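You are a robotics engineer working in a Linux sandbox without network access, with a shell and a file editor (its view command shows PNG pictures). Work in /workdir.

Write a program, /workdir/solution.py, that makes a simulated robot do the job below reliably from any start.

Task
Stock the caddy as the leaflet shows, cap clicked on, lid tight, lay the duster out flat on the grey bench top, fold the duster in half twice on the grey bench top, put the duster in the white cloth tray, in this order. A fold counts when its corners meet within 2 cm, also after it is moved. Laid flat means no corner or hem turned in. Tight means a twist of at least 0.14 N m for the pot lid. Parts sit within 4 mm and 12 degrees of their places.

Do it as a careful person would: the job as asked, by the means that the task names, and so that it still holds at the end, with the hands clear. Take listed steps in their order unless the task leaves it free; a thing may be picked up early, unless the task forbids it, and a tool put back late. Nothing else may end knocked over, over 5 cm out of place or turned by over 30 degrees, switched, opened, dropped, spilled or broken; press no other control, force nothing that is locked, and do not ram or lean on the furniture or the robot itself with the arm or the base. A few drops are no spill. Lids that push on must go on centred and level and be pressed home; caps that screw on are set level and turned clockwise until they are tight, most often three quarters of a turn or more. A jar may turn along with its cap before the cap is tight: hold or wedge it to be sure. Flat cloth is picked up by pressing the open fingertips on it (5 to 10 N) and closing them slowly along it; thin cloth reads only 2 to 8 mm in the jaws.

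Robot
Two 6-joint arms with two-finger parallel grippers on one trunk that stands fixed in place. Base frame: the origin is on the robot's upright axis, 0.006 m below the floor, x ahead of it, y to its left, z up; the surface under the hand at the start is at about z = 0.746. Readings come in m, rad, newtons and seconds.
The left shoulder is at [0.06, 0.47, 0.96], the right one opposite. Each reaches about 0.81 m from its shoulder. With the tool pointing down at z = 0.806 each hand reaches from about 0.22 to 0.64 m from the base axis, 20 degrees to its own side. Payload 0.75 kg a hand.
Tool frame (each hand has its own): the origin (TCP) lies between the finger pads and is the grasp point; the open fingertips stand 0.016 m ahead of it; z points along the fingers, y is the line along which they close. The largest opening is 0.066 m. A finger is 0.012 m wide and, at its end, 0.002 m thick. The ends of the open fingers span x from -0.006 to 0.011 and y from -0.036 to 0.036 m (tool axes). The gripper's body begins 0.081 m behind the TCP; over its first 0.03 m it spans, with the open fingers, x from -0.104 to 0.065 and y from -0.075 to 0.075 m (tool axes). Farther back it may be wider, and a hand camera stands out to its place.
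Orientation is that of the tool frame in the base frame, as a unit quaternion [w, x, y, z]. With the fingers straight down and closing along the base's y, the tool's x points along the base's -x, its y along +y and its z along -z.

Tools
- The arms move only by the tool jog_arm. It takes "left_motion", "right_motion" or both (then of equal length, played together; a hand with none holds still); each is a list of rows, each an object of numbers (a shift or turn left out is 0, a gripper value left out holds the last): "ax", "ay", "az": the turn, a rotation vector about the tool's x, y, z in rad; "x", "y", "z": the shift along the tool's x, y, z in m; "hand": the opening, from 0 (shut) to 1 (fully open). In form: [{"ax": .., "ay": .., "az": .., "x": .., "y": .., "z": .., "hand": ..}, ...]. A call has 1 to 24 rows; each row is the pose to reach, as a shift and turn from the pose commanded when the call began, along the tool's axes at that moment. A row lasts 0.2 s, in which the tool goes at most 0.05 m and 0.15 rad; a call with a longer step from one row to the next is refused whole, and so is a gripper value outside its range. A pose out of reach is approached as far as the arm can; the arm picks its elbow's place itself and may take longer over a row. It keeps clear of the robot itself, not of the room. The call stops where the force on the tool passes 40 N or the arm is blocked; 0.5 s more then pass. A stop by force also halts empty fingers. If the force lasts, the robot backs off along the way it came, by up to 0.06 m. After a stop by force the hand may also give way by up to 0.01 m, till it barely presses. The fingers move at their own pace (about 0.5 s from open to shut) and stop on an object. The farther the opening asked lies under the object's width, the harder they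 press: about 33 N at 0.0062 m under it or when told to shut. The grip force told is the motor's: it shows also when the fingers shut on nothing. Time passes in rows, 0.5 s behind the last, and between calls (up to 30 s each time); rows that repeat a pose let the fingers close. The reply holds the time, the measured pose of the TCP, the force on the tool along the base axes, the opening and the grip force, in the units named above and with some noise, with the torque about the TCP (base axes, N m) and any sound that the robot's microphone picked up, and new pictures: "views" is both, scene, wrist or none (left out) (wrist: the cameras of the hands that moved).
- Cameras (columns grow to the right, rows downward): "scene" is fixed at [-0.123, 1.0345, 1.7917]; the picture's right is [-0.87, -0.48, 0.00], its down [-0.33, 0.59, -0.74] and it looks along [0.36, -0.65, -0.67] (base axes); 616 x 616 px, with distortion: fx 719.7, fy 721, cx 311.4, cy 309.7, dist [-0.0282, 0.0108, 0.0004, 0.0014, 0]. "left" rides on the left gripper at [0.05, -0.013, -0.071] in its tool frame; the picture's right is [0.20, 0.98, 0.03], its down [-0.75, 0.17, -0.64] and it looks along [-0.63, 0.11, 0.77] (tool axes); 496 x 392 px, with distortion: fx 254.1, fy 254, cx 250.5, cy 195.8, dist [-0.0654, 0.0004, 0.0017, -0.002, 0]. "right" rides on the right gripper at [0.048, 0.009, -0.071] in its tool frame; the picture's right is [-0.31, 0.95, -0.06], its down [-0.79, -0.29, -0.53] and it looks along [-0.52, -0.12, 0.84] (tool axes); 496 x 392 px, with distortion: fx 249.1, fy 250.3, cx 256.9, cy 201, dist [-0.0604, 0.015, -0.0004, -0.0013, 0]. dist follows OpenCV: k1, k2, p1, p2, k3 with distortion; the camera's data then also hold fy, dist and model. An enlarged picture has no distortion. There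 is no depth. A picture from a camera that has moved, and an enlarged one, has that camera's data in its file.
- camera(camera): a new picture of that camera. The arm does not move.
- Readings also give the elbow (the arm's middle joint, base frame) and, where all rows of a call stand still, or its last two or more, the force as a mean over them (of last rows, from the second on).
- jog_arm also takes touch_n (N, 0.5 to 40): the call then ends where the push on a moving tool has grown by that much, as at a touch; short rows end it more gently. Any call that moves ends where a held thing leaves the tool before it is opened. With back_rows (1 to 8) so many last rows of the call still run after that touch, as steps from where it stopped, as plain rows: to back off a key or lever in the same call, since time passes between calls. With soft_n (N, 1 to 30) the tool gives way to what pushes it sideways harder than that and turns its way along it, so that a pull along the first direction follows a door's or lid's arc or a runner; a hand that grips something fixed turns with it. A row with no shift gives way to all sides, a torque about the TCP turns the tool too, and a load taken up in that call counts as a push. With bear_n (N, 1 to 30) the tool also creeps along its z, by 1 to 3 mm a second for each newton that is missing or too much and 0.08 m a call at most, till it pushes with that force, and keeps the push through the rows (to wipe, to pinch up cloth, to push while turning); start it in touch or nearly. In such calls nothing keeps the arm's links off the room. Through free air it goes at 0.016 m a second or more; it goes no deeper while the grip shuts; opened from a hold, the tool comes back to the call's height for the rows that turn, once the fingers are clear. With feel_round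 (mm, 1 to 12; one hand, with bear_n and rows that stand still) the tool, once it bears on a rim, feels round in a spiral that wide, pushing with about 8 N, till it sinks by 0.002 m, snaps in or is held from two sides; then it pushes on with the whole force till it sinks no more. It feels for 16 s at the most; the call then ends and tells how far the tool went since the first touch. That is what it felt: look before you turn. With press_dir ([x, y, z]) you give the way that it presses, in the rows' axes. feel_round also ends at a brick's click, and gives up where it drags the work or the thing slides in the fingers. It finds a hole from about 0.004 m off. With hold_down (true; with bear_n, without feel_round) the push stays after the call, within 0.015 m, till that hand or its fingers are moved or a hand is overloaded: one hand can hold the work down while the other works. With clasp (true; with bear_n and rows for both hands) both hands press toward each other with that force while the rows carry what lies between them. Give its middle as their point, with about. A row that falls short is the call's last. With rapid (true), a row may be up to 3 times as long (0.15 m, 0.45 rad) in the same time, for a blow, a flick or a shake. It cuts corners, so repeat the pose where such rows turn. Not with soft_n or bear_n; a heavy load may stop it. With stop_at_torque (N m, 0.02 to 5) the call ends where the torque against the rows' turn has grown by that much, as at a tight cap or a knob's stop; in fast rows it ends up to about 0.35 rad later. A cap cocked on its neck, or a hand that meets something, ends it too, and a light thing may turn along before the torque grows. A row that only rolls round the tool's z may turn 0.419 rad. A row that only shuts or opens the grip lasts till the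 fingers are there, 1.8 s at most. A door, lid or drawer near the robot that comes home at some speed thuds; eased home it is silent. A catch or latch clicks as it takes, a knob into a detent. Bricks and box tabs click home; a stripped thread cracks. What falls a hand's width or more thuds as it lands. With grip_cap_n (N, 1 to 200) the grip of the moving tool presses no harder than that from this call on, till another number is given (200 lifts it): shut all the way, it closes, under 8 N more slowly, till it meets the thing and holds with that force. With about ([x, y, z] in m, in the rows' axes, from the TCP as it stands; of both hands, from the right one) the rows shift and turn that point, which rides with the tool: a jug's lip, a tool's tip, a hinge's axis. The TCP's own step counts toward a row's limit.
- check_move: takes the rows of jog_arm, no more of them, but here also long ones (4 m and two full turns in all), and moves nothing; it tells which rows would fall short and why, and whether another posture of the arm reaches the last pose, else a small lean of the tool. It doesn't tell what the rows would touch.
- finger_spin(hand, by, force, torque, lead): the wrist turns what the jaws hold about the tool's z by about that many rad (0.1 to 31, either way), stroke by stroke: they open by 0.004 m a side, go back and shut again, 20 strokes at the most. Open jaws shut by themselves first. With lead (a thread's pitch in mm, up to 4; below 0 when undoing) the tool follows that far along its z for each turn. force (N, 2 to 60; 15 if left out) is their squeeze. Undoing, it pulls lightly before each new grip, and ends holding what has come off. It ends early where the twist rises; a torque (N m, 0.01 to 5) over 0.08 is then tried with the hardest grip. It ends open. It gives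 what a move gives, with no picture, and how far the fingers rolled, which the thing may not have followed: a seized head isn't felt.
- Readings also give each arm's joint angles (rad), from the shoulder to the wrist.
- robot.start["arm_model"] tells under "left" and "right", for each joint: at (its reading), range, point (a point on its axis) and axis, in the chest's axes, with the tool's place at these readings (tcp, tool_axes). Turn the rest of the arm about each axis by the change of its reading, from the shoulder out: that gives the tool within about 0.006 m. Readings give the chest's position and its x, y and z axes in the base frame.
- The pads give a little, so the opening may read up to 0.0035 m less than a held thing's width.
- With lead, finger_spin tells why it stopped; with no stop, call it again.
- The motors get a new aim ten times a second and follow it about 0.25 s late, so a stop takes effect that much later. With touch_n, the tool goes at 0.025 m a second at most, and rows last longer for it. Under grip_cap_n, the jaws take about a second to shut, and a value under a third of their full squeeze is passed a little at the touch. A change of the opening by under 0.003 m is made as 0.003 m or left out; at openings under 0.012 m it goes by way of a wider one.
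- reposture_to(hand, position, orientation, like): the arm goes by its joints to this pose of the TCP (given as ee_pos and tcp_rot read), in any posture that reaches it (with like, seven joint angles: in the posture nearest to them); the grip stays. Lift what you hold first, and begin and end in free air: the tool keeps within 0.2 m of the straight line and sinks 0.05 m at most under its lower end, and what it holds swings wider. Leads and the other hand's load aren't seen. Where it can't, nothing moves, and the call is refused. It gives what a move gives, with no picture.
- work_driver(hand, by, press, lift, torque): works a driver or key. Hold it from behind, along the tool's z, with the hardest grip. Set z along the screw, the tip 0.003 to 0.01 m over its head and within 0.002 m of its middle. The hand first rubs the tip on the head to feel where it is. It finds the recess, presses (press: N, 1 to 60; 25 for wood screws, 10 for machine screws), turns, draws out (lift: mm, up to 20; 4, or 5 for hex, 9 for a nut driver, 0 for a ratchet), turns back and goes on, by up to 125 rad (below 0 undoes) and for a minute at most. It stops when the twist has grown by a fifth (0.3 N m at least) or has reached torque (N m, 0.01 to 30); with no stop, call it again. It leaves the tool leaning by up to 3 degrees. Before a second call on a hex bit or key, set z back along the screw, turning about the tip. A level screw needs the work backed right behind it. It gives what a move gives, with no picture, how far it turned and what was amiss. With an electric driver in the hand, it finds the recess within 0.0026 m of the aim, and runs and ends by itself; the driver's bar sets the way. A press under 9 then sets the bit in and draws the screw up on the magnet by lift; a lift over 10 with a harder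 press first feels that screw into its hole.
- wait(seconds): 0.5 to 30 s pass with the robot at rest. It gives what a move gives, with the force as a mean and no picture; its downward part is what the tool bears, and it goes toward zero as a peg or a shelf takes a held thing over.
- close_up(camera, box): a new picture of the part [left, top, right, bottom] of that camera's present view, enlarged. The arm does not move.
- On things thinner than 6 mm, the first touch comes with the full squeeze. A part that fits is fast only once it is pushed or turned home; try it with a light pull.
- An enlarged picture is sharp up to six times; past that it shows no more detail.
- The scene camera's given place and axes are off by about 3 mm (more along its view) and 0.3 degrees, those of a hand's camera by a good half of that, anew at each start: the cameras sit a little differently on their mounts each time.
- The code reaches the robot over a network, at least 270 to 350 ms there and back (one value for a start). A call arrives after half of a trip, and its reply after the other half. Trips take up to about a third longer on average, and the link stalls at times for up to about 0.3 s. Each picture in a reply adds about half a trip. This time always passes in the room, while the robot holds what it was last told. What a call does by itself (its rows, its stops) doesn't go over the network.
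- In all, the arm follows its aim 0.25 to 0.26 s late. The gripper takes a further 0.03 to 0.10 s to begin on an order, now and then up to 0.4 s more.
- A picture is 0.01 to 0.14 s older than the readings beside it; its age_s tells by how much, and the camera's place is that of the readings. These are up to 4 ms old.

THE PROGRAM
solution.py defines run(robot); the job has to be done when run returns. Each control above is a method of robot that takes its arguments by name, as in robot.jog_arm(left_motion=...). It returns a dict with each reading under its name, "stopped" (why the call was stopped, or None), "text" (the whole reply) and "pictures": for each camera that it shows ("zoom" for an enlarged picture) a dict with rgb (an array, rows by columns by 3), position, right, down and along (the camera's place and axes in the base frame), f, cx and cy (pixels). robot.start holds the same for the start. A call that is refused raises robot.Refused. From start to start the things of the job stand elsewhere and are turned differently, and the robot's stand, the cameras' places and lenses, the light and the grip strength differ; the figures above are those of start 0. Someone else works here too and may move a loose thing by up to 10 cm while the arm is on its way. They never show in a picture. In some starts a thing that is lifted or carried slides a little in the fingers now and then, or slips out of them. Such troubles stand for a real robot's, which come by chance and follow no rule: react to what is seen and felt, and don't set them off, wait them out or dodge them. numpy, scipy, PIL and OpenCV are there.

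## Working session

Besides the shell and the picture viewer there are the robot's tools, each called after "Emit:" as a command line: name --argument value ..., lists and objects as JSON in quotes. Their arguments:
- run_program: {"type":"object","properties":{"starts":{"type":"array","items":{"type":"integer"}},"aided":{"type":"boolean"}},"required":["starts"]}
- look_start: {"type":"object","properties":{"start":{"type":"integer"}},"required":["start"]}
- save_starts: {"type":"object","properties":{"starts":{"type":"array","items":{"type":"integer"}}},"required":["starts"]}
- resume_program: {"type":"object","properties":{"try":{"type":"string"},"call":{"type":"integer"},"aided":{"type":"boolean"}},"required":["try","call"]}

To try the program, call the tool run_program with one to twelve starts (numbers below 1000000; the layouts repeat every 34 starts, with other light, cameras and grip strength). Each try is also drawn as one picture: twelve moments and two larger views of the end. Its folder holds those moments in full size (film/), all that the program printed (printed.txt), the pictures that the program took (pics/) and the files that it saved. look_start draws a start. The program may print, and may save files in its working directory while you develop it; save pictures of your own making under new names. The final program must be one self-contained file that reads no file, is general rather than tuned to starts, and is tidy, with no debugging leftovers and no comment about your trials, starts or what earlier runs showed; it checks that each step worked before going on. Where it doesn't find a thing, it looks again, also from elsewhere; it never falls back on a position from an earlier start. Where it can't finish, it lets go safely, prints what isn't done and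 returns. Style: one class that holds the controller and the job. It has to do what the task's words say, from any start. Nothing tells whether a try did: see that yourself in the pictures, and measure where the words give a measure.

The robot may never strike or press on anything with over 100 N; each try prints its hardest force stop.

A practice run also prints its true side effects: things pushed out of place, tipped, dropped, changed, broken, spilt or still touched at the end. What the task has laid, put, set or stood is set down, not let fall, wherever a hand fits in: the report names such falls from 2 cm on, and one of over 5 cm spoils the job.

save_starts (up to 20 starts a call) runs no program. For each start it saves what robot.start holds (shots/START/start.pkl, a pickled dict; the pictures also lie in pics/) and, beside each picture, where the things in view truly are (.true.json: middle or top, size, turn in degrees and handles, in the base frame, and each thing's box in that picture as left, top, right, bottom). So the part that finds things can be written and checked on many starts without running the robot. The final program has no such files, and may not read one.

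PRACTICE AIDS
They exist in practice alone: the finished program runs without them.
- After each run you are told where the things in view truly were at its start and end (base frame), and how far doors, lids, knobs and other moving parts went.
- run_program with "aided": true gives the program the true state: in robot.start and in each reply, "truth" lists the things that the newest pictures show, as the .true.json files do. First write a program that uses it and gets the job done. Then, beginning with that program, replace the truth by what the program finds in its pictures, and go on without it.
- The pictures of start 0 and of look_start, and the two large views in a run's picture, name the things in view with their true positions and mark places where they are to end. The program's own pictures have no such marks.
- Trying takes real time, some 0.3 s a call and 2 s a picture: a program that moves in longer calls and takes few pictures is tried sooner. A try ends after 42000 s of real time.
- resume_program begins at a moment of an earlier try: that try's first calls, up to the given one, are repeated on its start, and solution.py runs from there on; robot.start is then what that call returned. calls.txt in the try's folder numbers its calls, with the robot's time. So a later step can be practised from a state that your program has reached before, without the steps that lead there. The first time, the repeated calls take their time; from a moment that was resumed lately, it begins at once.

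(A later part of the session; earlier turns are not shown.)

```bash
cd /workdir && cat src/40_look.py && cat tmp/l2.py
```

```text
    # ------------------------------------------------------------ cameras

    def camera_frame(self, camera):
        return self.scene_frame if camera == "scene" else self.tool(camera) @ self.mount[camera]

    def wide_pixels(self, camera, points, frame=None):
        """Where points show in a camera's plain picture."""
        wide = self.wide[camera]
        seen = carry(inverse(self.camera_frame(camera) if frame is None else frame), points)
        slopes = np.clip(seen[:, :2] / np.maximum(seen[:, 2:], 1e-3), -1.5, 1.5)
        slopes *= 1 + wide.get("dist", [0.0])[0] * (slopes ** 2).sum(1, keepdims=True)
        return slopes * wide["f"] + [wide["cx"], wide["cy"]]

    def look(self, camera, points=None, margin=6):
        """A new view of a camera: all of it, or enlarged on some points."""
        if points is None:
            picture = self.call("camera", camera=camera)["pictures"][camera]
        else:
            size = np.array(self.wide[camera]["rgb"].shape[1::-1])
            pixels = np.clip(self.wide_pixels(camera, points), 0, size)
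            half = np.clip(np.ptp(pixels, axis=0) / 2 + margin, size / 12, size / 2 - 1)
            middle = np.clip((pixels.min(0) + pixels.max(0)) / 2, half, size - 1 - half)
            box = [int(value) for value in np.r_[middle - half, middle + half]]
            picture = self.call("close_up", camera=camera, box=box)["pictures"]["zoom"]
        grey = self.grey[camera, points is not None]
        if camera == "scene":
            return make_view(picture, self.scene_frame, grey)
        tool = camera_pose(picture) @ inverse(self.told_mount[camera])
        self.q[camera] = self.sharpen(camera, self.q[camera], tool)
        return make_view(picture, self.camera_frame(camera), grey)

    def balance(self, camera, centre):
        """Correct the white balance of a camera's plain and enlarged pictures by the bench round a place."""
        spots = level_grid(centre, 0.22, 0.008).reshape(-1, 3)
        for enlarged in (False, True):
            view = self.look(camera, spots if enlarged else None)
            colours = sample(view["image"], project(view, spots))
            colours = colours[(colours.mean(1) > 0.36) & (np.ptp(colours, axis=1) < 0.65 * colours.mean(1))]
            if len(colours) > 60:
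                astray = length(unit(colours) - np.median(unit(colours), 0))
                self.grey[camera, enlarged] *= np.percentile(colours[astray <= max(0.08, np.median(astray))], 60, axis=0)

    def gaze(self, hand):
        """The direction, in tool axes, in which the hand's camera sees past the fingers."""
        tips = unit(TIP * UP - self.mount[hand][:3, 3])
        return about_y(0.2) @ unit(tips * [1, 0, 1])

    def viewing_pose(self, hand, target, rotation, distance):
        return pose(rotation, target - rotation @ (self.gaze(hand) * distance + self.mount[hand][:3, 3]))

    def arm_spine(self, hand, q):
        """Points along an arm, with the radius that it has there."""
        elbow, tool = arm_frames(hand, q + self.zero[hand])
        wrist, body = carry(tool, [[0, 0, -HAND_LENGTH], [-0.02, 0, -0.1]])
        links = [(SHOULDER[hand] - 0.12 * UP, elbow, 0.06), (elbow, wrist, 0.055), (wrist, body, 0.09),
                 (body, tool[:3, 3], 0.045)]
        return np.vstack([np.c_[np.linspace(a, b, 7), np.full(7, radius)] for a, b, radius in links])

    def hidden(self, hand, q, points):
        """The share of some points that an arm would hide from the scene camera."""
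        spine = self.arm_spine(hand, q)
        gaps = segment_gap(spine[:, None, :3], self.scene_frame[:3, 3], np.asarray(points)[None])
        return (gaps < spine[:, 3:]).any(0).mean()

    def resting_posture(self, hand, points=None, away_from=None):
        """A raised posture near the present one that hides little and leaves room for the other arm."""
        options = []
        for inward, reach in itertools.product(np.arange(-1.75, 0.6, 0.25), (0.22, 0.34, 0.46)):
            way = SENSE[hand] * inward
            q = backward(hand, pose(pointing_down(way), SHOULDER[hand] + reach * heading(way) + 0.11 * UP))
            cost = 0.02 * np.abs(q - self.q[hand])[:3].sum()
            if points is not None:
                cost += self.hidden(hand, q, points)
            if away_from is not None:
                spine = self.arm_spine(hand, q)
                cost += 20 * max(0.0, 0.2 - (length(spine[:, None, :3] - away_from).min(1) - spine[:, 3]).min())
            options.append((cost, q))
        return min(options, key=lambda option: option[0])[1]

    # ------------------------------------------------------------ calibration

    def caddy_corners(self, frame=None, margin=0.0):
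        frame = self.place["caddy"] if frame is None else frame
        return carry(frame, box_corners(np.array(CADDY_SIZE) + [2 * margin, 2 * margin, 0]))

    @staticmethod
    def caddy_fits(view, frame, share, least=0.1):
        """Whether the share of the caddy's outline that was found is most of what shows of it."""
        points = carry(frame, np.vstack([edge[0] for edge in caddy_outline(None)]))
        blue = cv2.dilate(tint(view, "blue"), np.ones((5, 5)))
        return share > max(least, 0.6 * (sample(blue, project(view, points)) > 0.4).mean())

    def search_caddy(self):
        """The caddy's pose as the scene camera sees it, with the fit's information, or None."""
        view = self.look("scene")
        grid = level_grid(np.array([0.45, 0.0, self.level + CADDY_SIZE[2]]), 0.9, 0.004)[:, 90:-90]
        chart = sample(np.minimum(tint(view, "blue"), 1), project(view, grid))
        tried, found = [], []
        for _, top in match_pattern(chart, grid, caddy_pattern, 0.125, np.arange(72) * np.pi / 36):
            guess = shifted(top, -CADDY_SIZE[2] * UP)
            if any(np.abs(self.caddy_corners(guess) - corners).max() < 0.05 for corners in tried):
                continue
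            tried.append(self.caddy_corners(guess))
            view = self.look("scene", self.caddy_corners(guess, 0.015))
            frame, shares, information = align_caddy(view, guess)
            self.note('search_caddy', shares, self.caddy_fits(view, frame, shares[0]), frame[:3, 3])  #D
            if shares[0] > 0.55 - 0.04 * len(self.seated) and self.caddy_fits(view, frame, shares[0]) and frame[2, 2] > 0.98:
                found.append((shares[0], frame, information))
            if len(tried) == 4 or shares[0] > 0.8:
                break
        return max(found, key=lambda entry: entry[0])[1:] if found else None

    def spot_caddy(self):
        """The pose of a caddy whose top is mostly hidden, by its silhouette near where it was; or None."""
        last, view = self.place["caddy"], self.look("scene", self.caddy_corners(margin=0.12))
        score, guess = likely_poses(view, caddy_silhouette, level_grid(last[:3, 3], 0.12, 0.005).reshape(-1, 3),
                                    bearing(last[:, 0]) + np.arange(-12, 13) * 0.05, 0.004)[0]
        self.note('spot_caddy', score, self.miss('caddy', guess))  #D
        return fit_pose([view], caddy_silhouette, guess, [0, 0, 0.03, 0.004, 0.004, 0], (0.004, 0.002)) if score > 0.33 else None

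    def move_caddy(self, frame):
        self.place["caddy"] = pose(about_z(bearing(frame[:, 0])), flat(frame[:3, 3]) + self.level * UP)
        for name in self.seated:
            self.place[name] = self.seat(name)

    def refind_caddy(self):
        """Look for the caddy again; gives how far it has moved."""
        before = self.caddy_corners()
        for margin in (0.08, 0.02, 0.16):
            self.park(np.vstack([before, self.caddy_corners(margin=margin)]))
            found = self.search_caddy() or self.spot_caddy()
            if found:
                self.move_caddy(found[0])
                view = self.look("scene", self.caddy_corners(margin=0.015))
                self.move_caddy(fit_pose([view], caddy_outline, self.place["caddy"], [0, 0, 0.05, 0.01, 0.01, 0],
                                         (0.008, 0.004, 0.002, 0.001))[0])
                return length(self.caddy_corners() - before).max()
        raise RuntimeError("the caddy was not found")

    def find_caddy(self):
        """Find the caddy, and level the scene camera and take the bench's height by it."""
        middle = np.array([0.45, 0.1, self.level])
        area = level_grid(middle, 0.5, 0.05)[:, 6:-5].reshape(-1, 3)
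        for points in (area, area[area[:, 1] > 0.2], area[area[:, 1] < 0.2]):
            self.park(points)
            self.balance("scene", middle)
            found = self.search_caddy()
            if found:
                break
        else:
            raise RuntimeError("the caddy was not found")
        seen, information = inverse(self.scene_frame) @ found[0], found[1]
        told = camera_pose(self.wide["scene"])
        root = np.linalg.cholesky(information).T

        def unpack(x):
            return told @ nudge(x[:6]), pose(about_z(bearing(found[0][:, 0]) + x[6]), found[0][:3, 3] + x[7:])

        def misfit(x):
            camera, caddy = unpack(x)
            return np.r_[root @ six_of(inverse(camera @ seen) @ caddy), x[:3] / 0.004, x[3:6] / 0.003]

        self.scene_frame, self.place["caddy"] = unpack(least_squares(misfit, np.zeros(10), x_scale=0.003).x)
        self.level = self.place["caddy"][2, 3]
        self.stocker = self.nearer_hand(self.place["caddy"][:3, 3])

    def find_bench(self, hands=()):
        """Fit the bench, whose long side faces the robot, to the scene view and to some hands' views of its near corners."""
        views, grid, chart = [self.look("scene")], level_grid(np.array([0.55, 0.0, self.level]), 1.1, 0.01), 0.0
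        for hand in hands:
            spot = np.array([0.33, -0.4 * SENSE[hand], self.level])
            if self.hover(hand, spot, 0.39, -SENSE[hand] * np.pi / 2 - bearing(spot - SHOULDER[hand])):
                views.append(self.look(hand))
        for view in views:
            pixels, rays = project(view, grid), view["eye"] - grid
            shown = (in_picture(view, pixels, 10) * (1 - cv2.dilate(sample(tint(view, "black"), pixels), np.ones((3, 3))))
                     * (grid[..., 0] + rays[..., 0] / rays[..., 2] * (PLATFORM_TOP - self.level) > PLATFORM_EDGE + 0.02))
            pale = np.maximum(tint(view, "grey"), ramp(view["hsv"][..., 2], 0.7, 0.9)).astype(np.float32)
            edges = contrast(*(extreme(sample(view["image"], pixels), np.ones((3, 3))) for extreme in (cv2.dilate, cv2.erode)))
            edges *= cv2.dilate(sample(tint(view, "grey"), pixels), np.ones((5, 5)))
            chart = chart + np.dstack([sample(pale, pixels) - 1, -sample(pale, pixels), edges]) * shown[..., None]
        ahead = grid[..., 0] - BENCH_SIZE[1] / 2 - PLATFORM_EDGE
        allowed = (0 < ahead) & (ahead < 0.2) & (np.abs(grid[..., 1]) < 0.3)
        self.bench = match_pattern(chart, grid, bench_pattern, 0.75, np.arange(-14, 15) * 0.025 - np.pi / 2, allowed)[0][1]
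        self.note('bench', self.bench[:2, 3] * 1000, np.degrees(bearing(self.bench[:, 0])), self.true('bench'))  #D

    def bench_margin(self, spots):
        """How far places lie inside the bench's edges."""
        x, y, _ = np.moveaxis(carry(inverse(self.bench), spots), -1, 0)
        return np.minimum(-outside_box(x, y, BENCH_SIZE) - 0.01, spots[..., 0] - PLATFORM_EDGE - 0.04)

    def calibration_postures(self, hand, count):
        """Raised postures, as unlike each other as can be, from which the hand sees the caddy."""
        random = np.random.default_rng(0)
        target = carry(self.place["caddy"], CADDY_SIZE[2] * UP)
        way, far = bearing(target - SHOULDER[hand]), length(flat(target - SHOULDER[hand]))
        blocker = self.arm_spine(OTHER[hand], self.q[OTHER[hand]])
        options = []
        for _ in range(2500):
            rotation = pointing_down(way + random.uniform(-1.7, 1.7), random.uniform(0, 1.2),
                                     way + random.uniform(-2.2, 2.2))
            tool = self.viewing_pose(hand, target, rotation, random.uniform(0.3, max(0.5, far - 0.2)))
            q = self.posture(hand, tool)
            eye = carry(tool, self.mount[hand][:3, 3])
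            if (joint_room(q) > 0.12 and abs(q[3]) < 1.3 and abs(q[5]) < 1.9 and unit(eye - target)[2] > 0.42
                    and self.clearance(hand, q) > 0.07 and tool[2, 3] > self.level + 0.21
                    and (segment_gap(blocker[:, :3], eye, target) > blocker[:, 3] + 0.05).all()):
                options.append(q)
        if len(options) < count:
            return []
        options = np.array(options)
        spread = options * [2.0, 2.0, 1.5, 1.0, 1.5, 0.8]
        chosen = [length(options - self.q[hand]).argmin()]
        while len(chosen) < count:
            chosen.append(length(spread[:, None] - spread[chosen]).min(1).argmax())
        tour = [chosen.pop(0)]
        while chosen:
            tour.append(chosen.pop(np.abs(options[chosen] - options[tour[-1]]).max(1).argmin()))
        return options[tour]

    def calibrate(self, hand):
        """Find how an arm stands, where its joints' zeros lie and how its camera sits."""
        mount, sightings = self.told_mount[hand], []
        spread = np.array([0.005, 0.005, 0.02, 0.008, 0.008, 0.004, 0.008, 0.008, 0.05, 0.04, 0.05,
                           0.002, 0.002, 0.002, 0.0015, 0.0015, 0.002])

        def adopt(x):
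            x = x * spread
            self.stand[hand] = shifted(hinge(turn(x[:3]), SHOULDER[hand]), x[3:6])
            self.zero[hand], self.mount[hand] = np.r_[0.0, x[6:11]], mount @ nudge(x[11:])

        def misfit(x):
            adopt(x)
            return np.concatenate([root @ six_of(inverse(self.tool(hand, q) @ self.mount[hand] @ seen) @ caddy)
                                   for q, seen, root, caddy in sightings] + [x])

        x = np.zeros(len(spread))
        adopt(x)
        for q in self.calibration_postures(hand, 7):
            self.travel(hand, q)
            if len(sightings) < 2:
                self.balance(hand, self.place["caddy"][:3, 3] - 0.1 * EX)
            view = self.look(hand, self.caddy_corners(), 14 if len(sightings) > 1 else 34)
            frame, shares, information = align_caddy(view, self.place["caddy"])
            self.note('calib', hand, shares, (frame - self.place["caddy"])[:3, 3] * 1000)  #D
            if shares[0] > 0.55:
                doubt = np.linalg.inv(information) + np.diag([5e-4] * 3 + [2e-4] * 3) ** 2
                sightings.append((self.q[hand], inverse(view["frame"]) @ frame,
                                  np.linalg.cholesky(np.linalg.inv(doubt)).T, self.place["caddy"]))
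                x = least_squares(misfit, x, loss="soft_l1", f_scale=3.0, max_nfev=12).x
                adopt(x)
        self.note('calibrated', hand, len(sightings), np.degrees(self.zero[hand]), x, np.abs(misfit(x)[:-17]).max(initial=0))  #D
        return len(sightings) >= 4
from dev.util import *
import time
t0=time.time()
for d,n,C,lv,t,e in pickle.load(open('tmp/lean.pkl','rb')):
    j=Dev.__new__(Dev);j.place={'caddy':C};j.level=lv;N=[];j.note=lambda *a:N.append(' '.join(f'{s:.2f}/{x}' for s,x in a[2]));v=load(e)
    r=[round(np.degrees(np.arccos(j.bar_in_hole(b,v)[2,2]))) for b in BARS]
    print(d,n,list(t.values()),r,'  <<<<' if max(abs(a-b) for a,b in zip(r,t.values()))>3 else '',' | '.join(N))
print(time.time()-t0)
```

```bash
cd /workdir && cat dev/util.py; cat dev/harness.py; cat tmp/tilt.py; ls runs/147_start139 | head -40; ls runs | wc -l; df -h . | tail -1
```

```text
import sys,glob,json,pickle;sys.path[:0]=['/workdir/dev','/workdir/tmp']
from lib import *
from mont import mont
def views(run):
    """call number -> (view loader, log entry)"""
    run=sorted(glob.glob(f'/workdir/runs/{run}*'),key=len)[0];log=pickle.load(open(run+'/log.pkl','rb'))
    fs=sorted(glob.glob(run+'/pics/*.png'),key=lambda f:int(f.split('/')[-1].split('_')[0]));ls=[l for l in log if l['control'] in('camera','close_up')]
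    fs=fs[len(fs)-len(ls):]
    return {l['n']:(f,l) for f,l in zip(fs,ls)}
def load(e):
    f,l=e;p=json.load(open(f[:-3]+'json'));p['rgb']=cv2.imread(f)[...,::-1];return make_view(p,l['frame'],l['grey'])
def state(run,name=''):
    run=sorted(glob.glob(f'/workdir/runs/{run}*'),key=len)[0];f=sorted(glob.glob(f'{run}/state_*{name}.pkl'),key=lambda f:int(f.split('state_')[1].split('_')[0]))[-1]
    j=Dev.__new__(Dev);j.__dict__.update(pickle.load(open(f,'rb')));j.note=print;return j
def bgr(im): return (im*150).clip(0,255).astype(np.uint8)[...,::-1].copy()
def topdown(v,c,half=.25,cell=.001): return bgr(sample(v['image'],project(v,level_grid(np.array(c),half,cell)[::-1,::-1].transpose(1,0,2))))
import pickle, time, os, traceback
np.set_printoptions(suppress=True, linewidth=220, precision=2)
TRUE = dict(caddy='care caddy', can='spray can', pot='grease pot', oil='oil bottle', brush='wire brush', rod='brass rod', stone='polishing stone', cap='can cap', lid='pot lid', duster='duster', tray='white cloth tray', rest='tool rest', bench='grey bench top', leaflet='leaflet')
V = {}
class Dev(Job):
    def __init__(self, robot, state=None):
        self.log = []; self.n = 0; self.truth = {t['name']: t for t in robot.start.get('truth', [])}; self.t0 = time.time()
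        if state is None: Job.__init__(self, robot)
        else:
            self.__dict__.update(pickle.load(open(state, 'rb'))); self.robot = robot; self.now.update(robot.start); self.__dict__.setdefault('going', {h: np.zeros(6) for h in HANDS}); self.__dict__.setdefault('lost', {}); self.__dict__.setdefault('refuted', []); self.__dict__.setdefault('folds', 0); self.clicked = False; self.__dict__.setdefault('pulls', 0); self.__dict__.setdefault('ply', 0.0018); self.__dict__.setdefault('turned_over', False); self.__dict__.setdefault('hangs', 0); self.__dict__.setdefault('repeats', 0); self.__dict__.setdefault('smoothed', []); self.__dict__.setdefault('random', np.random.default_rng(0)); self.stocker = 'left'; self.__dict__.setdefault('mishaps', 0); self.__dict__.setdefault('lid_turn', 0); self.__dict__.setdefault('caddy_home', self.place['caddy']); self.grey = {(c, z): self.grey.get((c, z), self.grey.get(c)).copy() for c in self.wide for z in (False, True)}
    def call(self, control, **k):
        t = time.time(); aim = {h: self.aim[h].copy() for h in HANDS}
        r = Job.call(self, control, **k); self.n += 1
        self.truth.update({t['name']: t for t in r.get('truth', [])})
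        e = dict(n=self.n, control=control, args=k, reply={a: b for a, b in r.items() if a != 'pictures'}, real=time.time() - t, aim=aim, tool={h: self.tool(h) for h in HANDS}, q=dict(self.q))
        if 'camera' in k: e['frame'] = self.camera_frame(k['camera']); e['grey'] = self.grey[k['camera'], control == 'close_up'].copy()
        self.log.append(e)
        extra = [l for l in r['text'].split('\n') if not l.startswith(('time', 'left_', 'right_', 'chest', 'left joints', 'right joints', 'stops so far', 'stopped in')) and 'stops so far' not in l and 'of its own' not in l and l.strip() not in ('', 'taken')]
        if extra or r['stopped']: self.note('   >>', control, r['stopped'], '|', ' / '.join(extra))
        return r
    def note(self, *a):
        with open('notes.txt', 'a') as f: print(f"[{self.n} {self.now.get('time')}]", *[round(float(x), 4) if isinstance(x, (float, np.floating)) else x for x in a], file=f)
    def mark(self, name):
        d = {k: v for k, v in self.__dict__.items() if k not in ('robot', 'log', 't0')}; d['now'] = {k: v for k, v in self.now.items() if k != 'pictures'}
        pickle.dump(d, open(f'state_{self.n}_{name}.pkl', 'wb')); self.note('MARK', name, 'real', round(time.time() - self.t0), 'cpu', round(time.process_time()))
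        V['looks'] = V.get('looks', 999) - (name == 'seen')
        if not V['looks']: raise KeyError('enough')
        if name == 'seen' and not self.folds and time.time() - self.t0 > V.get('limit', 1e9): raise KeyError('time')
    def true(self, name):
        t = self.truth.get(TRUE[name]) or self.truth.get('cloth tray' if name == 'tray' else '')
        return t
    def adopt_truth(self, names=('can','pot','oil','cap','lid','tray','rest','leaflet')):
        c = self.true('caddy'); self.off = self.place['caddy'][:3, 3] - (np.array(c['centre']) - [0, 0, .015])
        for n in names:
            t = self.truth.get('cloth tray') if n == 'tray' else self.true(n)
            if t is None: continue
            p = np.array(t['centre']) + self.off; p[2] = self.level; R = about_z(np.radians(t.get('yaw', 0)))
            if n == 'leaflet': p = p - R @ [0, .085, 0]
            self.place[n] = pose(R, p)
    def to_true(self):
        c = self.caddy0; return pose(about_z(np.radians(c[0]['yaw'])), np.array(c[0]['centre']) - [0, 0, .015]) @ inverse(c[1])
    def miss(self, name, frame):
        if not hasattr(self, 'caddy0'): self.caddy0 = (self.true('caddy'), self.place['caddy'])
        t = self.truth.get('cloth tray') if name == 'tray' else self.true(name)
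        if not t or not self.caddy0[0]: return ''
        c = np.array(t['centre']); mine = carry(self.to_true(), self.extent(name, frame).mean(0))
        return 'vs truth', ((mine - c) * 1000).round(1).tolist(), t.get('yaw'), t.get('tilt')
    def draw(self, view, outline, frame, tag):
        im = (view['image'] * 150).clip(0, 255).astype(np.uint8)[..., ::-1].copy()
        for o, f in zip(*((outline, frame) if isinstance(outline, list) else ([outline], [frame]))):
            for e in o(carry(inverse(f), view['eye'])):
                for p in project(view, carry(f, e[0])): cv2.circle(im, tuple(int(v) for v in np.clip(p, -9, 9999) + .5), 1, (255, 0, 255), -1)
        cv2.imwrite(f'fit_{self.n:03d}_{len(os.listdir(".")):03d}_{tag}.jpg', im)
    def cloth_note(self, views, rim, tag='cloth'):
        d = self.true('duster'); c = np.r_[(rim.min(0) + rim.max(0))[:2] / 2, self.level]; H = .26; cell = .0013
        g = level_grid(c, H, cell)[::-1, ::-1].transpose(1, 0, 2); ims = [sample(v['image'], project(v, g)) for v in views]; im = (np.where((g[..., 1:2] > c[1]), ims[0], ims[-1]) * 150).clip(0, 255).astype(np.uint8)[..., ::-1].copy()
        P = lambda p: (int((H - p[1] + c[1]) / cell + .5), int((H - p[0] + c[0]) / cell + .5))
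        for p in rim[::4]: im[min(P(p)[1], len(im) - 1), min(P(p)[0], len(im) - 1)] = (255, 0, 255)
        for t, b, a, s in rim_corners(rim): cv2.putText(im, f'{s:.1f}', P(t - .012 * (a + b)), 0, .35, (255, 255, 255))
        box = rim_box(rim); own = []
        if d:
            own = carry(inverse(self.to_true()), np.array(d['own_corners']))
            for i, p in enumerate(own): cv2.circle(im, P(p), 2, (255, 0, 0), -1); cv2.putText(im, str(i), P(p), 0, .4, (255, 0, 0))
            own = ((own - self.level * UP) * 1000).round().astype(int).tolist()
        cv2.putText(im, f'{os.getcwd()[-11:]} {self.n} {d and d.get("lies_open")}', (3, 14), 0, .45, (255, 255, 255))
        cv2.imwrite(f'fit_{self.n:03d}_{tag}.jpg', im)
        self.note(tag, 'area', round(ring_area(rim) / .0972, 3), 'sides', (length(np.roll(box, -1, 0) - box) * 1000).round(), 'dent', round(1000 * length(even_ring(box)[:, None] - rim).min(1).max()), '|', d and (d.get('lies_open'), round(1000 * (d['top_z'] - self.caddy0[0]['centre'][2] + .015))), own, own and d['lies_open'] < .6 and ('GAP', [int(length(np.array(own[a]) - own[b])) for a, b in ((0, 3), (1, 2), (0, 1), (2, 3), (0, 2), (1, 3))]) or '')
    def own(self):
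        d = self.true('duster')
        return d and ((carry(inverse(self.to_true()), np.array(d['own_corners'])) - self.level * UP) * 1000).round().astype(int).tolist()
    def in_tool(self, h):
        o = self.own()
        if o: p = carry(inverse(self.tips(h)), np.array(o) / 1000 + self.level * UP); return (p[length(p) < .08] * 1000).round().astype(int).tolist()
    def snap(self, tag, p, s=(.11, .11, .04)):
        if V.get('snap', 1): self.look('scene', p + box_corners(s)); self.note('   SNAP', tag, self.own(), [self.width(h) for h in HANDS], [int((self.tips(h)[2, 3] - self.level) * 1e3) for h in HANDS])
    def peek(self, h, *a):
        p, q = (carry(self.tool(k), hand_points(round(self.width(k), 3))) for k in HANDS)
        if V.get('snap', 1): self.look(h)
        self.note('   SNAP' if V.get('snap', 1) else '   peek', h, self.own(), self.width(h), round(length(p[:, None] - q).min() * 1000), self.force(h), *a)
    def done(self): pickle.dump(self.log, open('log.pkl', 'wb'))
def find_state(robot):
    import glob
    if not robot.start.get('time'): return None
    best = []
    for f in glob.glob('/workdir/runs/*/state_*.pkl'):
        if not any(k in f for k in globals().get('MARKS', ('stocked',))): continue
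        now = pickle.load(open(f, 'rb'))['now']
        best.append((abs(now['time'] - robot.start['time']) * .002 + sum(length(np.array(now[h + '_ee_pos']) - robot.start[h + '_ee_pos']) for h in HANDS), -os.path.getmtime(f), f))
    open('notes.txt', 'a').write(f'STATE {min(best)}\n')
    return min(best)[2]
def run(robot):
    job = Dev(robot, globals().get('STATE') or find_state(robot))
    try: experiment(job)
    except Exception: job.note(traceback.format_exc()); print(traceback.format_exc()[-200:])
    finally: job.done()
def next_variant():
    L = open('/workdir/tmp/queue.txt').read().strip().split('\n'); open('/workdir/tmp/queue.txt', 'w').write('\n'.join(L[1:] + L[:1]))
    open('notes.txt', 'a').write('VARIANT ' + L[0] + '\n'); return eval('dict(' + L[0] + ')')
def at_call(j, run, n):
    j.n = n
    for h in HANDS: j.q[h] = j.read_joints(h)
    j.aim = [e for e in pickle.load(open(f'/workdir/runs/{run}/log.pkl', 'rb')) if e['n'] == n + 1][0]['aim']
from dev.util import *
out=[]
for d in sorted(sum((glob.glob(f'runs/{g}') for g in sys.argv[1:]),[])):
    try: L=pickle.load(open(d+'/log.pkl','rb'));T=open(d+'/notes.txt').read().split('\n')
    except: continue
    tows=[(int(l[1:l.index(' ')]),l.split('towed')[1][:26]) for l in T if '] towed' in l];ev=[]
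    for k in BARS:
        n0=[int(l[1:l.index(' ')]) for l in T if '] seat '+k in l]
        if not n0: continue
        last,seen=0,n0[-1]
        for e in L:
            for t in e['reply'].get('truth',[]):
                if t['name']==TRUE[k] and e['n']>=n0[-1]:
                    a=min(t['tilt'],180-t['tilt'])
                    if abs(a-last)>2: ev.append((seen,e['n'],k,a));last=a
                    seen=e['n']
    if ev: print(d[5:],tows,sorted(ev))
    out.append((len(tows),bool(ev)))
print(len(out),np.sum(out,0))
calls.txt
film
film.png
fit_009_005_leaflet.jpg
fit_010_006_tray.jpg
fit_011_007_tray.jpg
fit_012_008_tray.jpg
fit_013_009_rest.jpg
fit_014_010_rest.jpg
fit_015_011_lid.jpg
fit_016_012_cap.jpg
fit_017_013_can.jpg
fit_018_014_oil.jpg
fit_019_015_pot.jpg
fit_071_017_can.jpg
fit_073_018_can.jpg
fit_081_019_held_can.jpg
fit_081_020_held_can.jpg
fit_091_021_seat_can.jpg
fit_093_023_oil.jpg
fit_095_024_oil.jpg
fit_103_025_held_oil.jpg
fit_103_026_held_oil.jpg
fit_112_027_seat_oil.jpg
fit_114_029_pot.jpg
fit_116_030_pot.jpg
fit_124_031_held_pot.jpg
fit_124_032_held_pot.jpg
fit_135_033_seat_pot.jpg
fit_137_035_cap.jpg
fit_139_036_cap.jpg
fit_147_037_held_cap.jpg
fit_147_038_held_cap.jpg
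fit_156_039_seat_cap.jpg
fit_158_041_lid.jpg
fit_160_042_lid.jpg
fit_168_043_held_lid.jpg
fit_168_044_held_lid.jpg
fit_178_045_seat_lid.jpg
fit_307_048_brush.jpg
325
/dev/vda        252G   24G   58G  29% /
```

```bash
cd /workdir && python dev/show.py hand_points distance_to body_points grip_of pointing_down polish agreement outline_of hover outlook extent
```

```text
def hand_points(width):
    """Points on the hand's surface, in tool axes, at this opening."""
    sections = np.array([(-0.06, -0.026, 0.027, 0.007, 0.028), (-0.04, -0.026, 0.027, 0.007, 0.026),
                         (-0.02, -0.017, 0.016, 0.004, 0.019), (-0.003, -0.009, 0.012, 0.0, 0.01),
                         (0.007, -0.005, 0.01, 0.0, 0.005), (TIP, 0.0, 0.007, 0.0, 0.002)])
    half = []
    for z in np.arange(TIP, -0.06, -0.0065):
        back, front, inner, outer = (np.interp(z, sections[:, 0], column) for column in sections.T[1:])
        half += [(x, width / 2 + outer, z) for x in np.linspace(back, front, int((front - back) / 0.008) + 2)]
        half += [(x, width / 2 + y, z) for x in (back, front) for y in (inner, (inner + outer) / 2)]
    half += itertools.product((-0.022, 0.0, 0.022), (0.0, 0.025, 0.05, 0.076), (-0.073, -0.098))
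    half += itertools.product((0.045, 0.064), (0.0, 0.027), (-0.072, -0.09))
    half += [(x, y, z) for y in (0.0, 0.025) for x, z in
             [(-0.04, -0.086), (-0.07, -0.112), (-0.09, -0.103), (-0.106, -0.096), (-0.116, -0.118),
              (-0.075, -0.137), (-0.035, -0.17), (0.03, -0.17)]]
    return np.vstack([half, np.array(half) * [1, -1, 1]])
def distance_to(name, frame, points):
    """How far points are from a thing; below zero inside it."""
    x, y, z = carry(inverse(frame), points).T
    if name in RADIUS:
        radius = RADIUS[name] + 0.001 * (name in BARS)
        if name == "oil":
            radius = np.interp(z, (0.06, 0.072, 0.081, 0.084), (radius, 0.009, 0.009, 0.005))
        gaps = [np.hypot(x, y) - radius, z - HEIGHT[name], -z]
    elif name == "leaflet":
        slope = unit(LEAFLET_RISE)
        gaps = [np.abs(x) - LEAFLET_WIDTH / 2, z * slope[1] - y * slope[2] - 0.005, z - LEAFLET_RISE[2]]
    else:
        size = BOXES[name]
        gaps = [np.abs(x) - size[0] / 2, np.abs(y) - size[1] / 2, z - size[2]]
        if name == "rest":
            gaps[2] = np.clip(np.abs(np.abs(x) - RAIL_AT) - REST_RAIL[0] / 2, gaps[2], z - REST_PLATE[2])
        elif name == "tray":
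            gaps[2] = np.clip(-np.maximum(*gaps[:2]) - 0.004, gaps[2], z - 0.004)
    return np.linalg.norm(np.maximum(gaps, 0), axis=0) + np.minimum(np.max(gaps, 0), 0)
def body_points(name):
    """Points on the surface of a round thing."""
    ring = RADIUS[name] * heading(np.arange(8) * np.pi / 4)
    return np.vstack([ring + part * HEIGHT[name] * UP for part in (0.0, 0.25, 0.5, 0.75, 1.0)])
def grip_of(along, lean, ahead=0.0):
    """The pose in the tool's frame of a thing that is held so far from its foot, at this lean."""
    rotation = about_y(lean) @ np.diag([-1.0, 1.0, -1.0])
    return pose(rotation, PADS + ahead * UP - along * rotation[:, 2])
def pointing_down(yaw, lean=0.0, toward=None):
    """A tool orientation: the camera faces along yaw, the fingers lean toward a bearing."""
    side = np.cross(heading(yaw if toward is None else toward), UP)
    return turn(lean * side) @ about_z(yaw) @ np.diag([-1.0, 1.0, -1.0])
def polish(views, outline, start, spread, pivot):
    """Search at random round a pose for the one that agrees best with some views: (score, pose)."""
    random, to_pivot = np.random.default_rng(0), pose(np.eye(3), pivot)
    middle, shape = np.zeros(6), np.eye(6)
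    for gap in (0.003, 0.0025, 0.002, 0.0015, 0.0012, 0.001, 0.0008, 0.0007, 0.0007):
        draws = middle + np.vstack([np.zeros(6), random.normal(size=(200, 6)) @ np.linalg.cholesky(shape).T])
        frames = start @ to_pivot @ np.array([nudge(draw * spread) for draw in draws]) @ inverse(to_pivot)
        scores = np.mean([agreement(view, outline, frames, gap) for view in views], 0)
        order = np.argsort(0.002 * (draws ** 2).sum(1) - scores)
        best = draws[order[:20]]
        middle, shape = best.mean(0), 0.15 * shape + 0.85 * np.cov(best.T)
    return scores[order[0]], frames[order[0]]
def agreement(view, outline, frames, gap):
    """For each of some like poses, how well an outline lies on edges with its colours inside."""
    eye, scores = carry(inverse(frames[0]), view["eye"]), [np.zeros((len(frames), 1))]
    shown = [np.ones((len(frames), 1))]
    gap = max(gap, 1.2 * length(eye) / view["lens"][0, 0])
    for points, directions, colour in outline(eye):
        across = gap * unit(np.cross(eye - points, directions))
        inner, outer = (project(view, side @ frames[:, :3, :3].transpose(0, 2, 1) + frames[:, None, :3, 3])
                        for side in (points + across, points - across))
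        score = contrast(sample(view["image"], inner), sample(view["image"], outer))
        if colour != "any":
            score *= sample(tint(view, colour), inner)
        if colour in HUES:
            score *= 1 - 0.7 * sample(tint(view, colour), outer)
        shown.append(in_picture(view, inner) & in_picture(view, outer))
        scores.append(score * shown[-1])
    return np.hstack(scores).mean(1) / max(np.hstack(shown)[0].mean(), 0.7)
def outline_of(name, close=False):
    """The function that gives a thing's edges for a place of the eye."""
    if close and name in BARS:
        return lambda eye: [(points, directions, {"brass": "not blue", "red": "maroon"}.get(colour, colour))
                            for points, directions, colour in bar_outline(name, eye)]
    if close and name in BANDS:
        return lambda eye: close_outline(name, eye)
    if name in BANDS:
        return lambda eye: band_outline(BANDS[name], eye)
    if name in BARS:
        return lambda eye: bar_outline(name, eye)
    if name == "caddy":
        return caddy_outline
    if name == "leaflet":
        board = np.array([EX, unit(LEAFLET_RISE), 0 * UP])
        edges = (frame_outline((box_corners((0.138, 0.069, 0)) + [0.13, 0.0655, 0]) @ board, "blue") * 2
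                 + frame_outline(box_corners((LEAFLET_WIDTH, length(LEAFLET_RISE), 0)) @ board
                                 + LEAFLET_RISE / 2, "any"))
    elif name == "tray":
        edges = frame_outline(box_corners(TRAY_SIZE), "light")
    else:
        edges = frame_outline(box_corners(REST_PLATE), "wood") + [
            edge for side in (-1, 1) for edge in frame_outline(box_corners(REST_RAIL) + side * RAIL_AT * EX, "any")[1::2]]
    return lambda eye: edges
    def hover(self, hand, target, distance, yaw=0.0):
        q = self.outlook(hand, target, distance, yaw)
        if q is not None:
            self.travel(hand, q, OPENING)
        return q is not None
    def outlook(self, hand, target, distance, yaw=0.0):
        """A posture from which a hand's camera sees a place as nearly from above as the arm allows, or None."""
        way = bearing(target - SHOULDER[hand])
        for lean in np.arange(0, 1.3, 0.1):
            q = self.posture(hand, self.viewing_pose(hand, target, pointing_down(way + yaw, lean, way),
                                                     distance * (1 + 0.4 * lean)))
            if joint_room(q) > 0.05 and self.clearance(hand, q) > 0.03:
                return q
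        return None
    def extent(self, name, frame=None, margin=0.0):
        """The corners of a box round a thing."""
        frame = self.place[name] if frame is None else frame
        if name == "leaflet":
            return carry(frame, box_corners((LEAFLET_WIDTH + 2 * margin, 0.146 + 2 * margin, 0.27)) + [0, 0.073, 0])
        size = BOXES[name] if name in BOXES else (2 * RADIUS[name], 2 * RADIUS[name], HEIGHT[name])
        return carry(frame, box_corners(np.array(size) + [2 * margin, 2 * margin, 0]))
```

```bash
cd /workdir && export PYTHONPATH=$PYTHONPATH:. && rm -rf src_bak_148 && cp -r src src_bak_148 && cat > tmp/e.py <<'EOF'
from dev.ed import *
sub('60_stock.py','''    def best_hold(self, hand, load, skip=()):''','''    def best_hold(self, hand, load, skip=(), suits=None):''')
sub('60_stock.py','''        tools = [tool for tool in tools if abs(tool[2, 1]) < 0.3 and tool[2, 2] < 0]
''','''        tools = [tool for tool in tools if abs(tool[2, 1]) < 0.3 and tool[2, 2] < 0 and (not suits or suits(tool))]
''')
sub('70_cloth.py','''        hand, here, skip = self.stocker, self.place["caddy"], (name, SEATS[name][0])
        holds = [self.best_hold(hand, (name, grip_of(TOW_AT[name], lean)), skip) for lean in LEANS]
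''','''        hand, here, skip = self.stocker, self.place["caddy"], (name, SEATS[name][0])
        swerve = wrap(bearing(self.towed(name, shift)[:, 0]) - bearing(here[:, 0]))

        def spares_bars(tool):
            points = np.vstack([carry(hinge(about_z(-angle), self.seat(name)[:3, 3]) @ tool, hand_points(2 * RADIUS[name]))
                                for angle in (0.0, swerve - V.get('sw', 0.2), swerve, swerve + V.get('sw', 0.2))])
            return all(distance_to(bar, self.seat(bar), points).min() > V.get('gap', 0.008) for bar in BARS if bar in self.seated)

        holds = [self.best_hold(hand, (name, grip_of(TOW_AT[name], lean)), skip, spares_bars) for lean in LEANS]
''')
EOF
cat dev/ed.py | head -20; python tmp/e.py && python build.py - && cat > tmp/t1.py <<'EOF'
from dev.util import *
import lib,time
seen={}
for f in sorted(glob.glob('runs/1[3-4]*/state_*_stocked.pkl')):
    s=int(f.split('start')[1].split('/')[0]); seen[s%34]=f
for lay,f in sorted(seen.items())[int(sys.argv[1])::2]:
    out=[]
    for gap in (-1,0.008):
        lib.V['gap']=gap
        j=Dev.__new__(Dev);j.__dict__.update(pickle.load(open(f,'rb')));N=[];j.note=lambda *a:N.append(a)
        o=[]
        for left in (3,2,1,0):
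            t=j.choose_site(j.tows() if left else ())
            if not t: break
            o.append(f'{t[0]} {length(t[1]):.2f} lean {np.arccos(-t[2][2,2]):.2f}');j.move_caddy(j.towed(*t[:2]))
        out.append((o,round(N[-1][1],2)))
    print(lay,f[5:18],out[0],'SAME' if out[0]==out[1] else out[1],flush=True)
EOF
(timeout 560 python tmp/t1.py 0 > tmp/t1a.txt & timeout 560 python tmp/t1.py 1 > tmp/t1b.txt; wait); sort -n tmp/t1a.txt tmp/t1b.txt
```

```text
def sub(f,a,b,n=1):
    f='/workdir/src/'+f if '/' not in f else f
    s=open(f).read();assert a in s,(f,a);open(f,'w').write(s.replace(a,b,n))
def put(f,name,text):
    """replace the function or method `name` by text"""
    import re
    f='/workdir/src/'+f if '/' not in f else f
    s=open(f).read();m=re.search(r'^( *)(@staticmethod\n *)?def '+name+r'\(',s,re.M);assert m,(f,name)
    e=re.compile(r'\n+(?= {0,%d}\S)'%len(m[1])).search(s,m.end())
    open(f,'w').write(s[:m.start()]+text.strip('\n')+(s[e.start():] if e else '\n'))
UNKNOWN in_tool
unused: {'work', 'bar_in_hole'} set()
0 133_start136/ (['can 0.13 lean 0.20'], np.float64(1.21)) SAME
1 147_start205/ (['can 0.13 lean 0.00'], np.float64(13.9)) SAME
2 147_start138/ (['lid 0.19 lean 0.35'], np.float64(8.86)) SAME
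3 147_start139/ (['can 0.13 lean 0.00'], np.float64(1.1)) SAME
4 133_start140/ (['can 0.10 lean 0.20'], np.float64(1.98)) SAME
5 147_start209/ (['can 0.04 lean 0.50'], np.float64(7.73)) (['can 0.04 lean 0.00'], np.float64(7.73))
6 133_start142/ (['lid 0.04 lean 0.40', 'can 0.07 lean 0.20', 'can 0.13 lean 0.20'], np.float64(1.03)) (['lid 0.04 lean 0.20', 'can 0.07 lean 0.20', 'can 0.13 lean 0.20'], np.float64(1.03))
7 147_start211/ (['can 0.19 lean 0.20'], np.float64(5.0)) (['can 0.19 lean 0.00'], np.float64(5.82))
10 140_start180/ (['can 0.10 lean 0.20'], np.float64(5.02)) SAME
11 147_start147/ (['can 0.10 lean 0.20'], np.float64(7.54)) SAME
12 140_start148/ (['lid 0.16 lean 0.20', 'lid 0.04 lean 0.20'], np.float64(1.53)) (['lid 0.16 lean 0.20'], np.float64(2.15))
13 140_start149/ (['lid 0.10 lean 0.20'], np.float64(4.12)) SAME
14 147_start150/ (['can 0.07 lean 0.00'], np.float64(6.88)) SAME
15 140_start151/ (['can 0.07 lean 0.50'], np.float64(1.61)) ([], np.float64(4.93))
16 140_start152/ (['can 0.13 lean 0.50'], np.float64(2.14)) (['can 0.13 lean 0.20'], np.float64(2.14))
17 140_start153/ ([], np.float64(1.02)) SAME
18 147_start154/ (['can 0.13 lean 0.40'], np.float64(2.6)) ([], np.float64(12.58))
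19 133_start189/ (['can 0.13 lean 0.20'], np.float64(0.94)) (['can 0.13 lean 0.00'], np.float64(0.94))
20 140_start156/ (['can 0.13 lean 0.50', 'can 0.13 lean 0.35'], np.float64(2.29)) (['lid 0.13 lean 0.40'], np.float64(14.58))
21 140_start157/ ([], np.float64(4.13)) SAME
22 140_start158/ (['lid 0.13 lean 0.50'], np.float64(2.37)) SAME
31 147_start201/ (['can 0.10 lean 0.40', 'lid 0.04 lean 0.20'], np.float64(2.14)) (['can 0.10 lean 0.40', 'lid 0.07 lean 0.40'], np.float64(1.99))
33 147_start203/ (['lid 0.31 lean 0.20'], np.float64(1.03)) SAME
```

```bash
cd /workdir && export PYTHONPATH=$PYTHONPATH:. && cp src_bak_148/* src/ && cat > tmp/e.py <<'EOF'
from dev.ed import *
sub('60_stock.py','''    def best_hold(self, hand, load, skip=()):''','''    def best_hold(self, hand, load, skip=(), merit=lambda tool: 0.0):''')
sub('60_stock.py','''            options = [(ease - abs(tool[2, 1]) - abs(tool[:3, 1] @ shunned) + 40 * play, tool, width) for tool in tools
''','''            options = [(ease + merit(tool) - abs(tool[2, 1]) - abs(tool[:3, 1] @ shunned) + 40 * play, tool, width) for tool in tools
''')
sub('70_cloth.py','''        hand, here, skip = self.stocker, self.place["caddy"], (name, SEATS[name][0])
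        holds = [self.best_hold(hand, (name, grip_of(TOW_AT[name], lean)), skip) for lean in LEANS]
''','''        hand, here, skip = self.stocker, self.place["caddy"], (name, SEATS[name][0])
        swerve = wrap(bearing(self.towed(name, shift)[:, 0]) - bearing(here[:, 0]))

        def spares_bars(tool):
            points = np.vstack([carry(hinge(about_z(-angle), self.seat(name)[:3, 3]) @ tool, hand_points(2 * RADIUS[name]))
                                for angle in (0.0, swerve - 0.15, swerve + 0.15)])
            V['f'] = lambda tool: spares_bars(tool) / max(V.get('k', 60), 1e-9)  #D
            return V.get('k', 60) * min([0.015] + [distance_to(bar, self.seat(bar), points).min() for bar in BARS if bar in self.seated])

        holds = [self.best_hold(hand, (name, grip_of(TOW_AT[name], lean)), skip, spares_bars) for lean in LEANS]
''')
EOF
python tmp/e.py && python build.py - && sed -i "s/for gap in (-1,0.008)/for gap in (1e-6,60)/; s/lib.V\['gap'\]/lib.V['k']/; s/lean {np.arccos(-t\[2\]\[2,2\]):.2f}'/lean {np.arccos(-t[2][2,2]):.2f} g {lib.V[\"f\"](t[2])*1000:.0f}'/; s/round(N\[-1\]\[1\],2)/float(round(N[-1][1],2))/" tmp/t1.py && (timeout 560 python tmp/t1.py 0 > tmp/t1a.txt & timeout 560 python tmp/t1.py 1 > tmp/t1b.txt; wait); sort -n tmp/t1a.txt tmp/t1b.txt
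```

```text
UNKNOWN in_tool
unused: {'bar_in_hole', 'work'} set()
0 133_start136/ (['can 0.13 lean 0.20 g 9'], 1.21) (['can 0.13 lean 0.20 g 15'], 1.21)
1 147_start205/ (['can 0.13 lean 0.00 g 1'], 13.9) (['can 0.13 lean 0.00 g 15'], 13.9)
2 147_start138/ (['lid 0.19 lean 0.35 g 15'], 8.86) SAME
3 147_start139/ (['can 0.13 lean 0.00 g 3'], 1.1) (['can 0.13 lean 0.00 g 15'], 1.1)
4 133_start140/ (['can 0.10 lean 0.20 g 15'], 1.98) SAME
5 147_start209/ (['can 0.04 lean 0.50 g -4'], 7.73) (['can 0.04 lean 0.20 g 9'], 7.73)
6 133_start142/ (['lid 0.04 lean 0.40 g 2', 'can 0.07 lean 0.20 g 15', 'can 0.13 lean 0.20 g 15'], 1.03) (['lid 0.04 lean 0.50 g 2', 'can 0.07 lean 0.20 g 15', 'can 0.13 lean 0.20 g 15'], 1.03)
7 147_start211/ (['can 0.19 lean 0.20 g 0'], 5.0) (['can 0.19 lean 0.35 g 2'], 5.0)
10 140_start180/ (['can 0.10 lean 0.20 g 15'], 5.02) SAME
11 147_start147/ (['can 0.10 lean 0.20 g 15'], 7.54) SAME
12 140_start148/ (['lid 0.16 lean 0.20 g 15', 'lid 0.04 lean 0.20 g 2'], 1.53) (['lid 0.16 lean 0.20 g 15'], 2.15)
13 140_start149/ (['lid 0.10 lean 0.20 g 10'], 4.12) (['lid 0.10 lean 0.20 g 15'], 4.12)
14 147_start150/ (['can 0.07 lean 0.00 g 1'], 6.88) (['can 0.07 lean 0.00 g 15'], 6.88)
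15 140_start151/ (['can 0.07 lean 0.50 g -4'], 1.61) SAME
16 140_start152/ (['can 0.13 lean 0.50 g -1'], 2.14) (['can 0.13 lean 0.20 g 12'], 2.14)
17 140_start153/ ([], 1.02) SAME
18 147_start154/ (['can 0.13 lean 0.40 g -5'], 2.6) (['can 0.13 lean 0.50 g -1'], 2.6)
19 133_start189/ (['can 0.13 lean 0.20 g -1'], 0.94) (['can 0.13 lean 0.00 g 15'], 0.94)
20 140_start156/ (['can 0.13 lean 0.50 g -6', 'can 0.13 lean 0.35 g 4'], 2.29) (['can 0.13 lean 0.40 g -8', 'can 0.13 lean 0.50 g 2'], 2.29)
21 140_start157/ ([], 4.13) SAME
22 140_start158/ (['lid 0.13 lean 0.50 g 15'], 2.37) SAME
31 147_start201/ (['can 0.10 lean 0.40 g 15', 'lid 0.04 lean 0.20 g 9'], 2.14) (['can 0.10 lean 0.40 g 15', 'can 0.07 lean 0.40 g 15'], 2.05)
33 147_start203/ (['lid 0.31 lean 0.20 g 15'], 1.03) SAME
```

```bash
cd /workdir && export PYTHONPATH=$PYTHONPATH:. && cat > tmp/t2.py <<'EOF'
from dev.util import *
seen={}
for f in sorted(glob.glob('runs/1[3-4]*/state_*_site.pkl')):
    s=int(f.split('start')[1].split('/')[0]); seen[s%34]=f
for lay,f in sorted(seen.items())[::2]:
    j=Dev.__new__(Dev);j.__dict__.update(pickle.load(open(f,'rb')))
    t=j.place['caddy'][:3,3];al=unit(flat(t-j.scene_frame[:3,3]));o=[]
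    for h in HANDS:
        E=[unit(carry(j.tool(h,q),j.mount[h][:3,3])-t) for q in j.calibration_postures(h,7)]
        o.append(sorted(round(float(np.cross(e,al)[2]),1) for e in E))
    print(lay,t[:2],round(np.degrees(bearing(j.place['caddy'][:,0]))),o)
EOF
python tmp/t2.py; python dev/show.py make_view project bar_outline
```

```text
0 [0.48 0.39] -120 [[-0.3, -0.2, 0.1, 0.2, 0.3, 0.5, 0.7], [0.7, 0.7, 0.7, 0.8, 0.8, 0.8, 0.9]]
2 [0.58 0.3 ] 55 [[-0.3, -0.2, -0.2, 0.1, 0.2, 0.2, 0.6], [0.5, 0.7, 0.7, 0.7, 0.8, 0.8, 0.8]]
4 [0.46 0.44] -101 [[-0.0, 0.2, 0.3, 0.5, 0.6, 0.7, 0.7], [0.5, 0.5, 0.6, 0.7, 0.7, 0.8, 0.8]]
6 [0.4  0.37] -9 [[-0.6, -0.1, -0.1, -0.1, 0.3, 0.4, 0.4], [0.6, 0.7, 0.7, 0.7, 0.7, 0.8, 0.9]]
10 [0.56 0.34] -80 [[-0.6, -0.3, -0.2, -0.0, 0.2, 0.4, 0.5], [0.4, 0.5, 0.6, 0.7, 0.7, 0.8, 0.8]]
12 [0.62 0.42] 42 [[-0.3, -0.1, 0.2, 0.2, 0.3, 0.4, 0.8], [0.7, 0.8, 0.8, 0.8, 0.8, 0.9, 0.9]]
14 [0.57 0.38] -105 [[-0.2, 0.2, 0.2, 0.4, 0.5, 0.6, 0.9], [0.7, 0.7, 0.8, 0.8, 0.8, 0.9, 0.9]]
16 [0.66 0.37] -88 [[-0.1, 0.2, 0.3, 0.3, 0.6, 0.7, 0.8], [0.7, 0.7, 0.8, 0.8, 0.8, 0.8, 0.9]]
18 [0.69 0.37] -93 [[0.0, 0.3, 0.4, 0.4, 0.5, 0.6, 0.8], [0.6, 0.7, 0.8, 0.8, 0.8, 0.9, 0.9]]
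20 [0.64 0.37] -104 [[-0.9, -0.8, -0.6, -0.6, -0.4, -0.3, -0.2], [-0.4, -0.4, -0.4, -0.3, -0.1, -0.1, -0.0]]
22 [0.56 0.4 ] 61 [[-0.1, 0.2, 0.2, 0.4, 0.4, 0.6, 0.9], [0.6, 0.7, 0.7, 0.8, 0.8, 0.8, 0.8]]
33 [ 0.44 -0.35] -104 [[-0.3, -0.2, -0.0, 0.1, 0.2, 0.4, 0.4], [0.0, 0.3, 0.6, 0.6, 0.7, 0.7, 0.8]]
def make_view(picture, frame, grey):
    """A picture freed of distortion and scaled so that the bench is about (1, 1, 1)."""
    lens = np.array([[picture["f"], 0, picture["cx"]],
                     [0, picture.get("fy", picture["f"]), picture["cy"]], [0, 0, 1]])
    image = np.ascontiguousarray(picture["rgb"])
    if "dist" in picture:
        image = cv2.undistort(image, lens, np.array(picture["dist"], float))
    image = cv2.GaussianBlur((image / grey).astype(np.float32), (0, 0), 0.8)
    return {"frame": frame, "eye": frame[:3, 3], "lens": lens, "image": image,
            "hsv": cv2.cvtColor(image, cv2.COLOR_RGB2HSV), "size": np.array(image.shape[1::-1])}
def project(view, points):
    seen = (np.asarray(points) - view["eye"]) @ view["frame"][:3, :3] @ view["lens"].T
    return seen[..., :2] / np.maximum(seen[..., 2:], 1e-6)
def bar_outline(name, eye):
    """The edges of a bar that are seen from the eye; two of its sides face along y."""
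    sides, high, colour = BARS[name]
    angles = np.pi / 2 + np.arange(sides) * 2 * np.pi / sides
    seen = heading(angles) @ eye > RADIUS[name] + 0.02 * length(eye)
    low = RADIUS[name] / np.cos(np.pi / sides) * heading(angles - np.pi / sides)
    top, edges = low + high * UP, band_outline(BRISTLES, eye) if name == "brush" else []
    for i in range(sides):
        after = (i + 1) % sides
        if seen[i - 1] and not seen[i]:
            edges.append(line_outline(low[i], top[i], colour, 0.004))
        elif seen[i] and not seen[i - 1]:
            edges.append(line_outline(top[i], low[i], colour, 0.004))
        elif seen[i] and sides < 8:
            edges.append(line_outline(top[i], low[i], "any", 0.0015 * sides))
        if seen[i] != (eye[2] > high):
            edges.append(line_outline(*top[[after, i] if seen[i] else [i, after]], colour, 0.001))
        if seen[i] != (eye[2] < 0):
            edges.append(line_outline(*low[[i, after] if seen[i] else [after, i]], colour, 0.001))
    return edges
```

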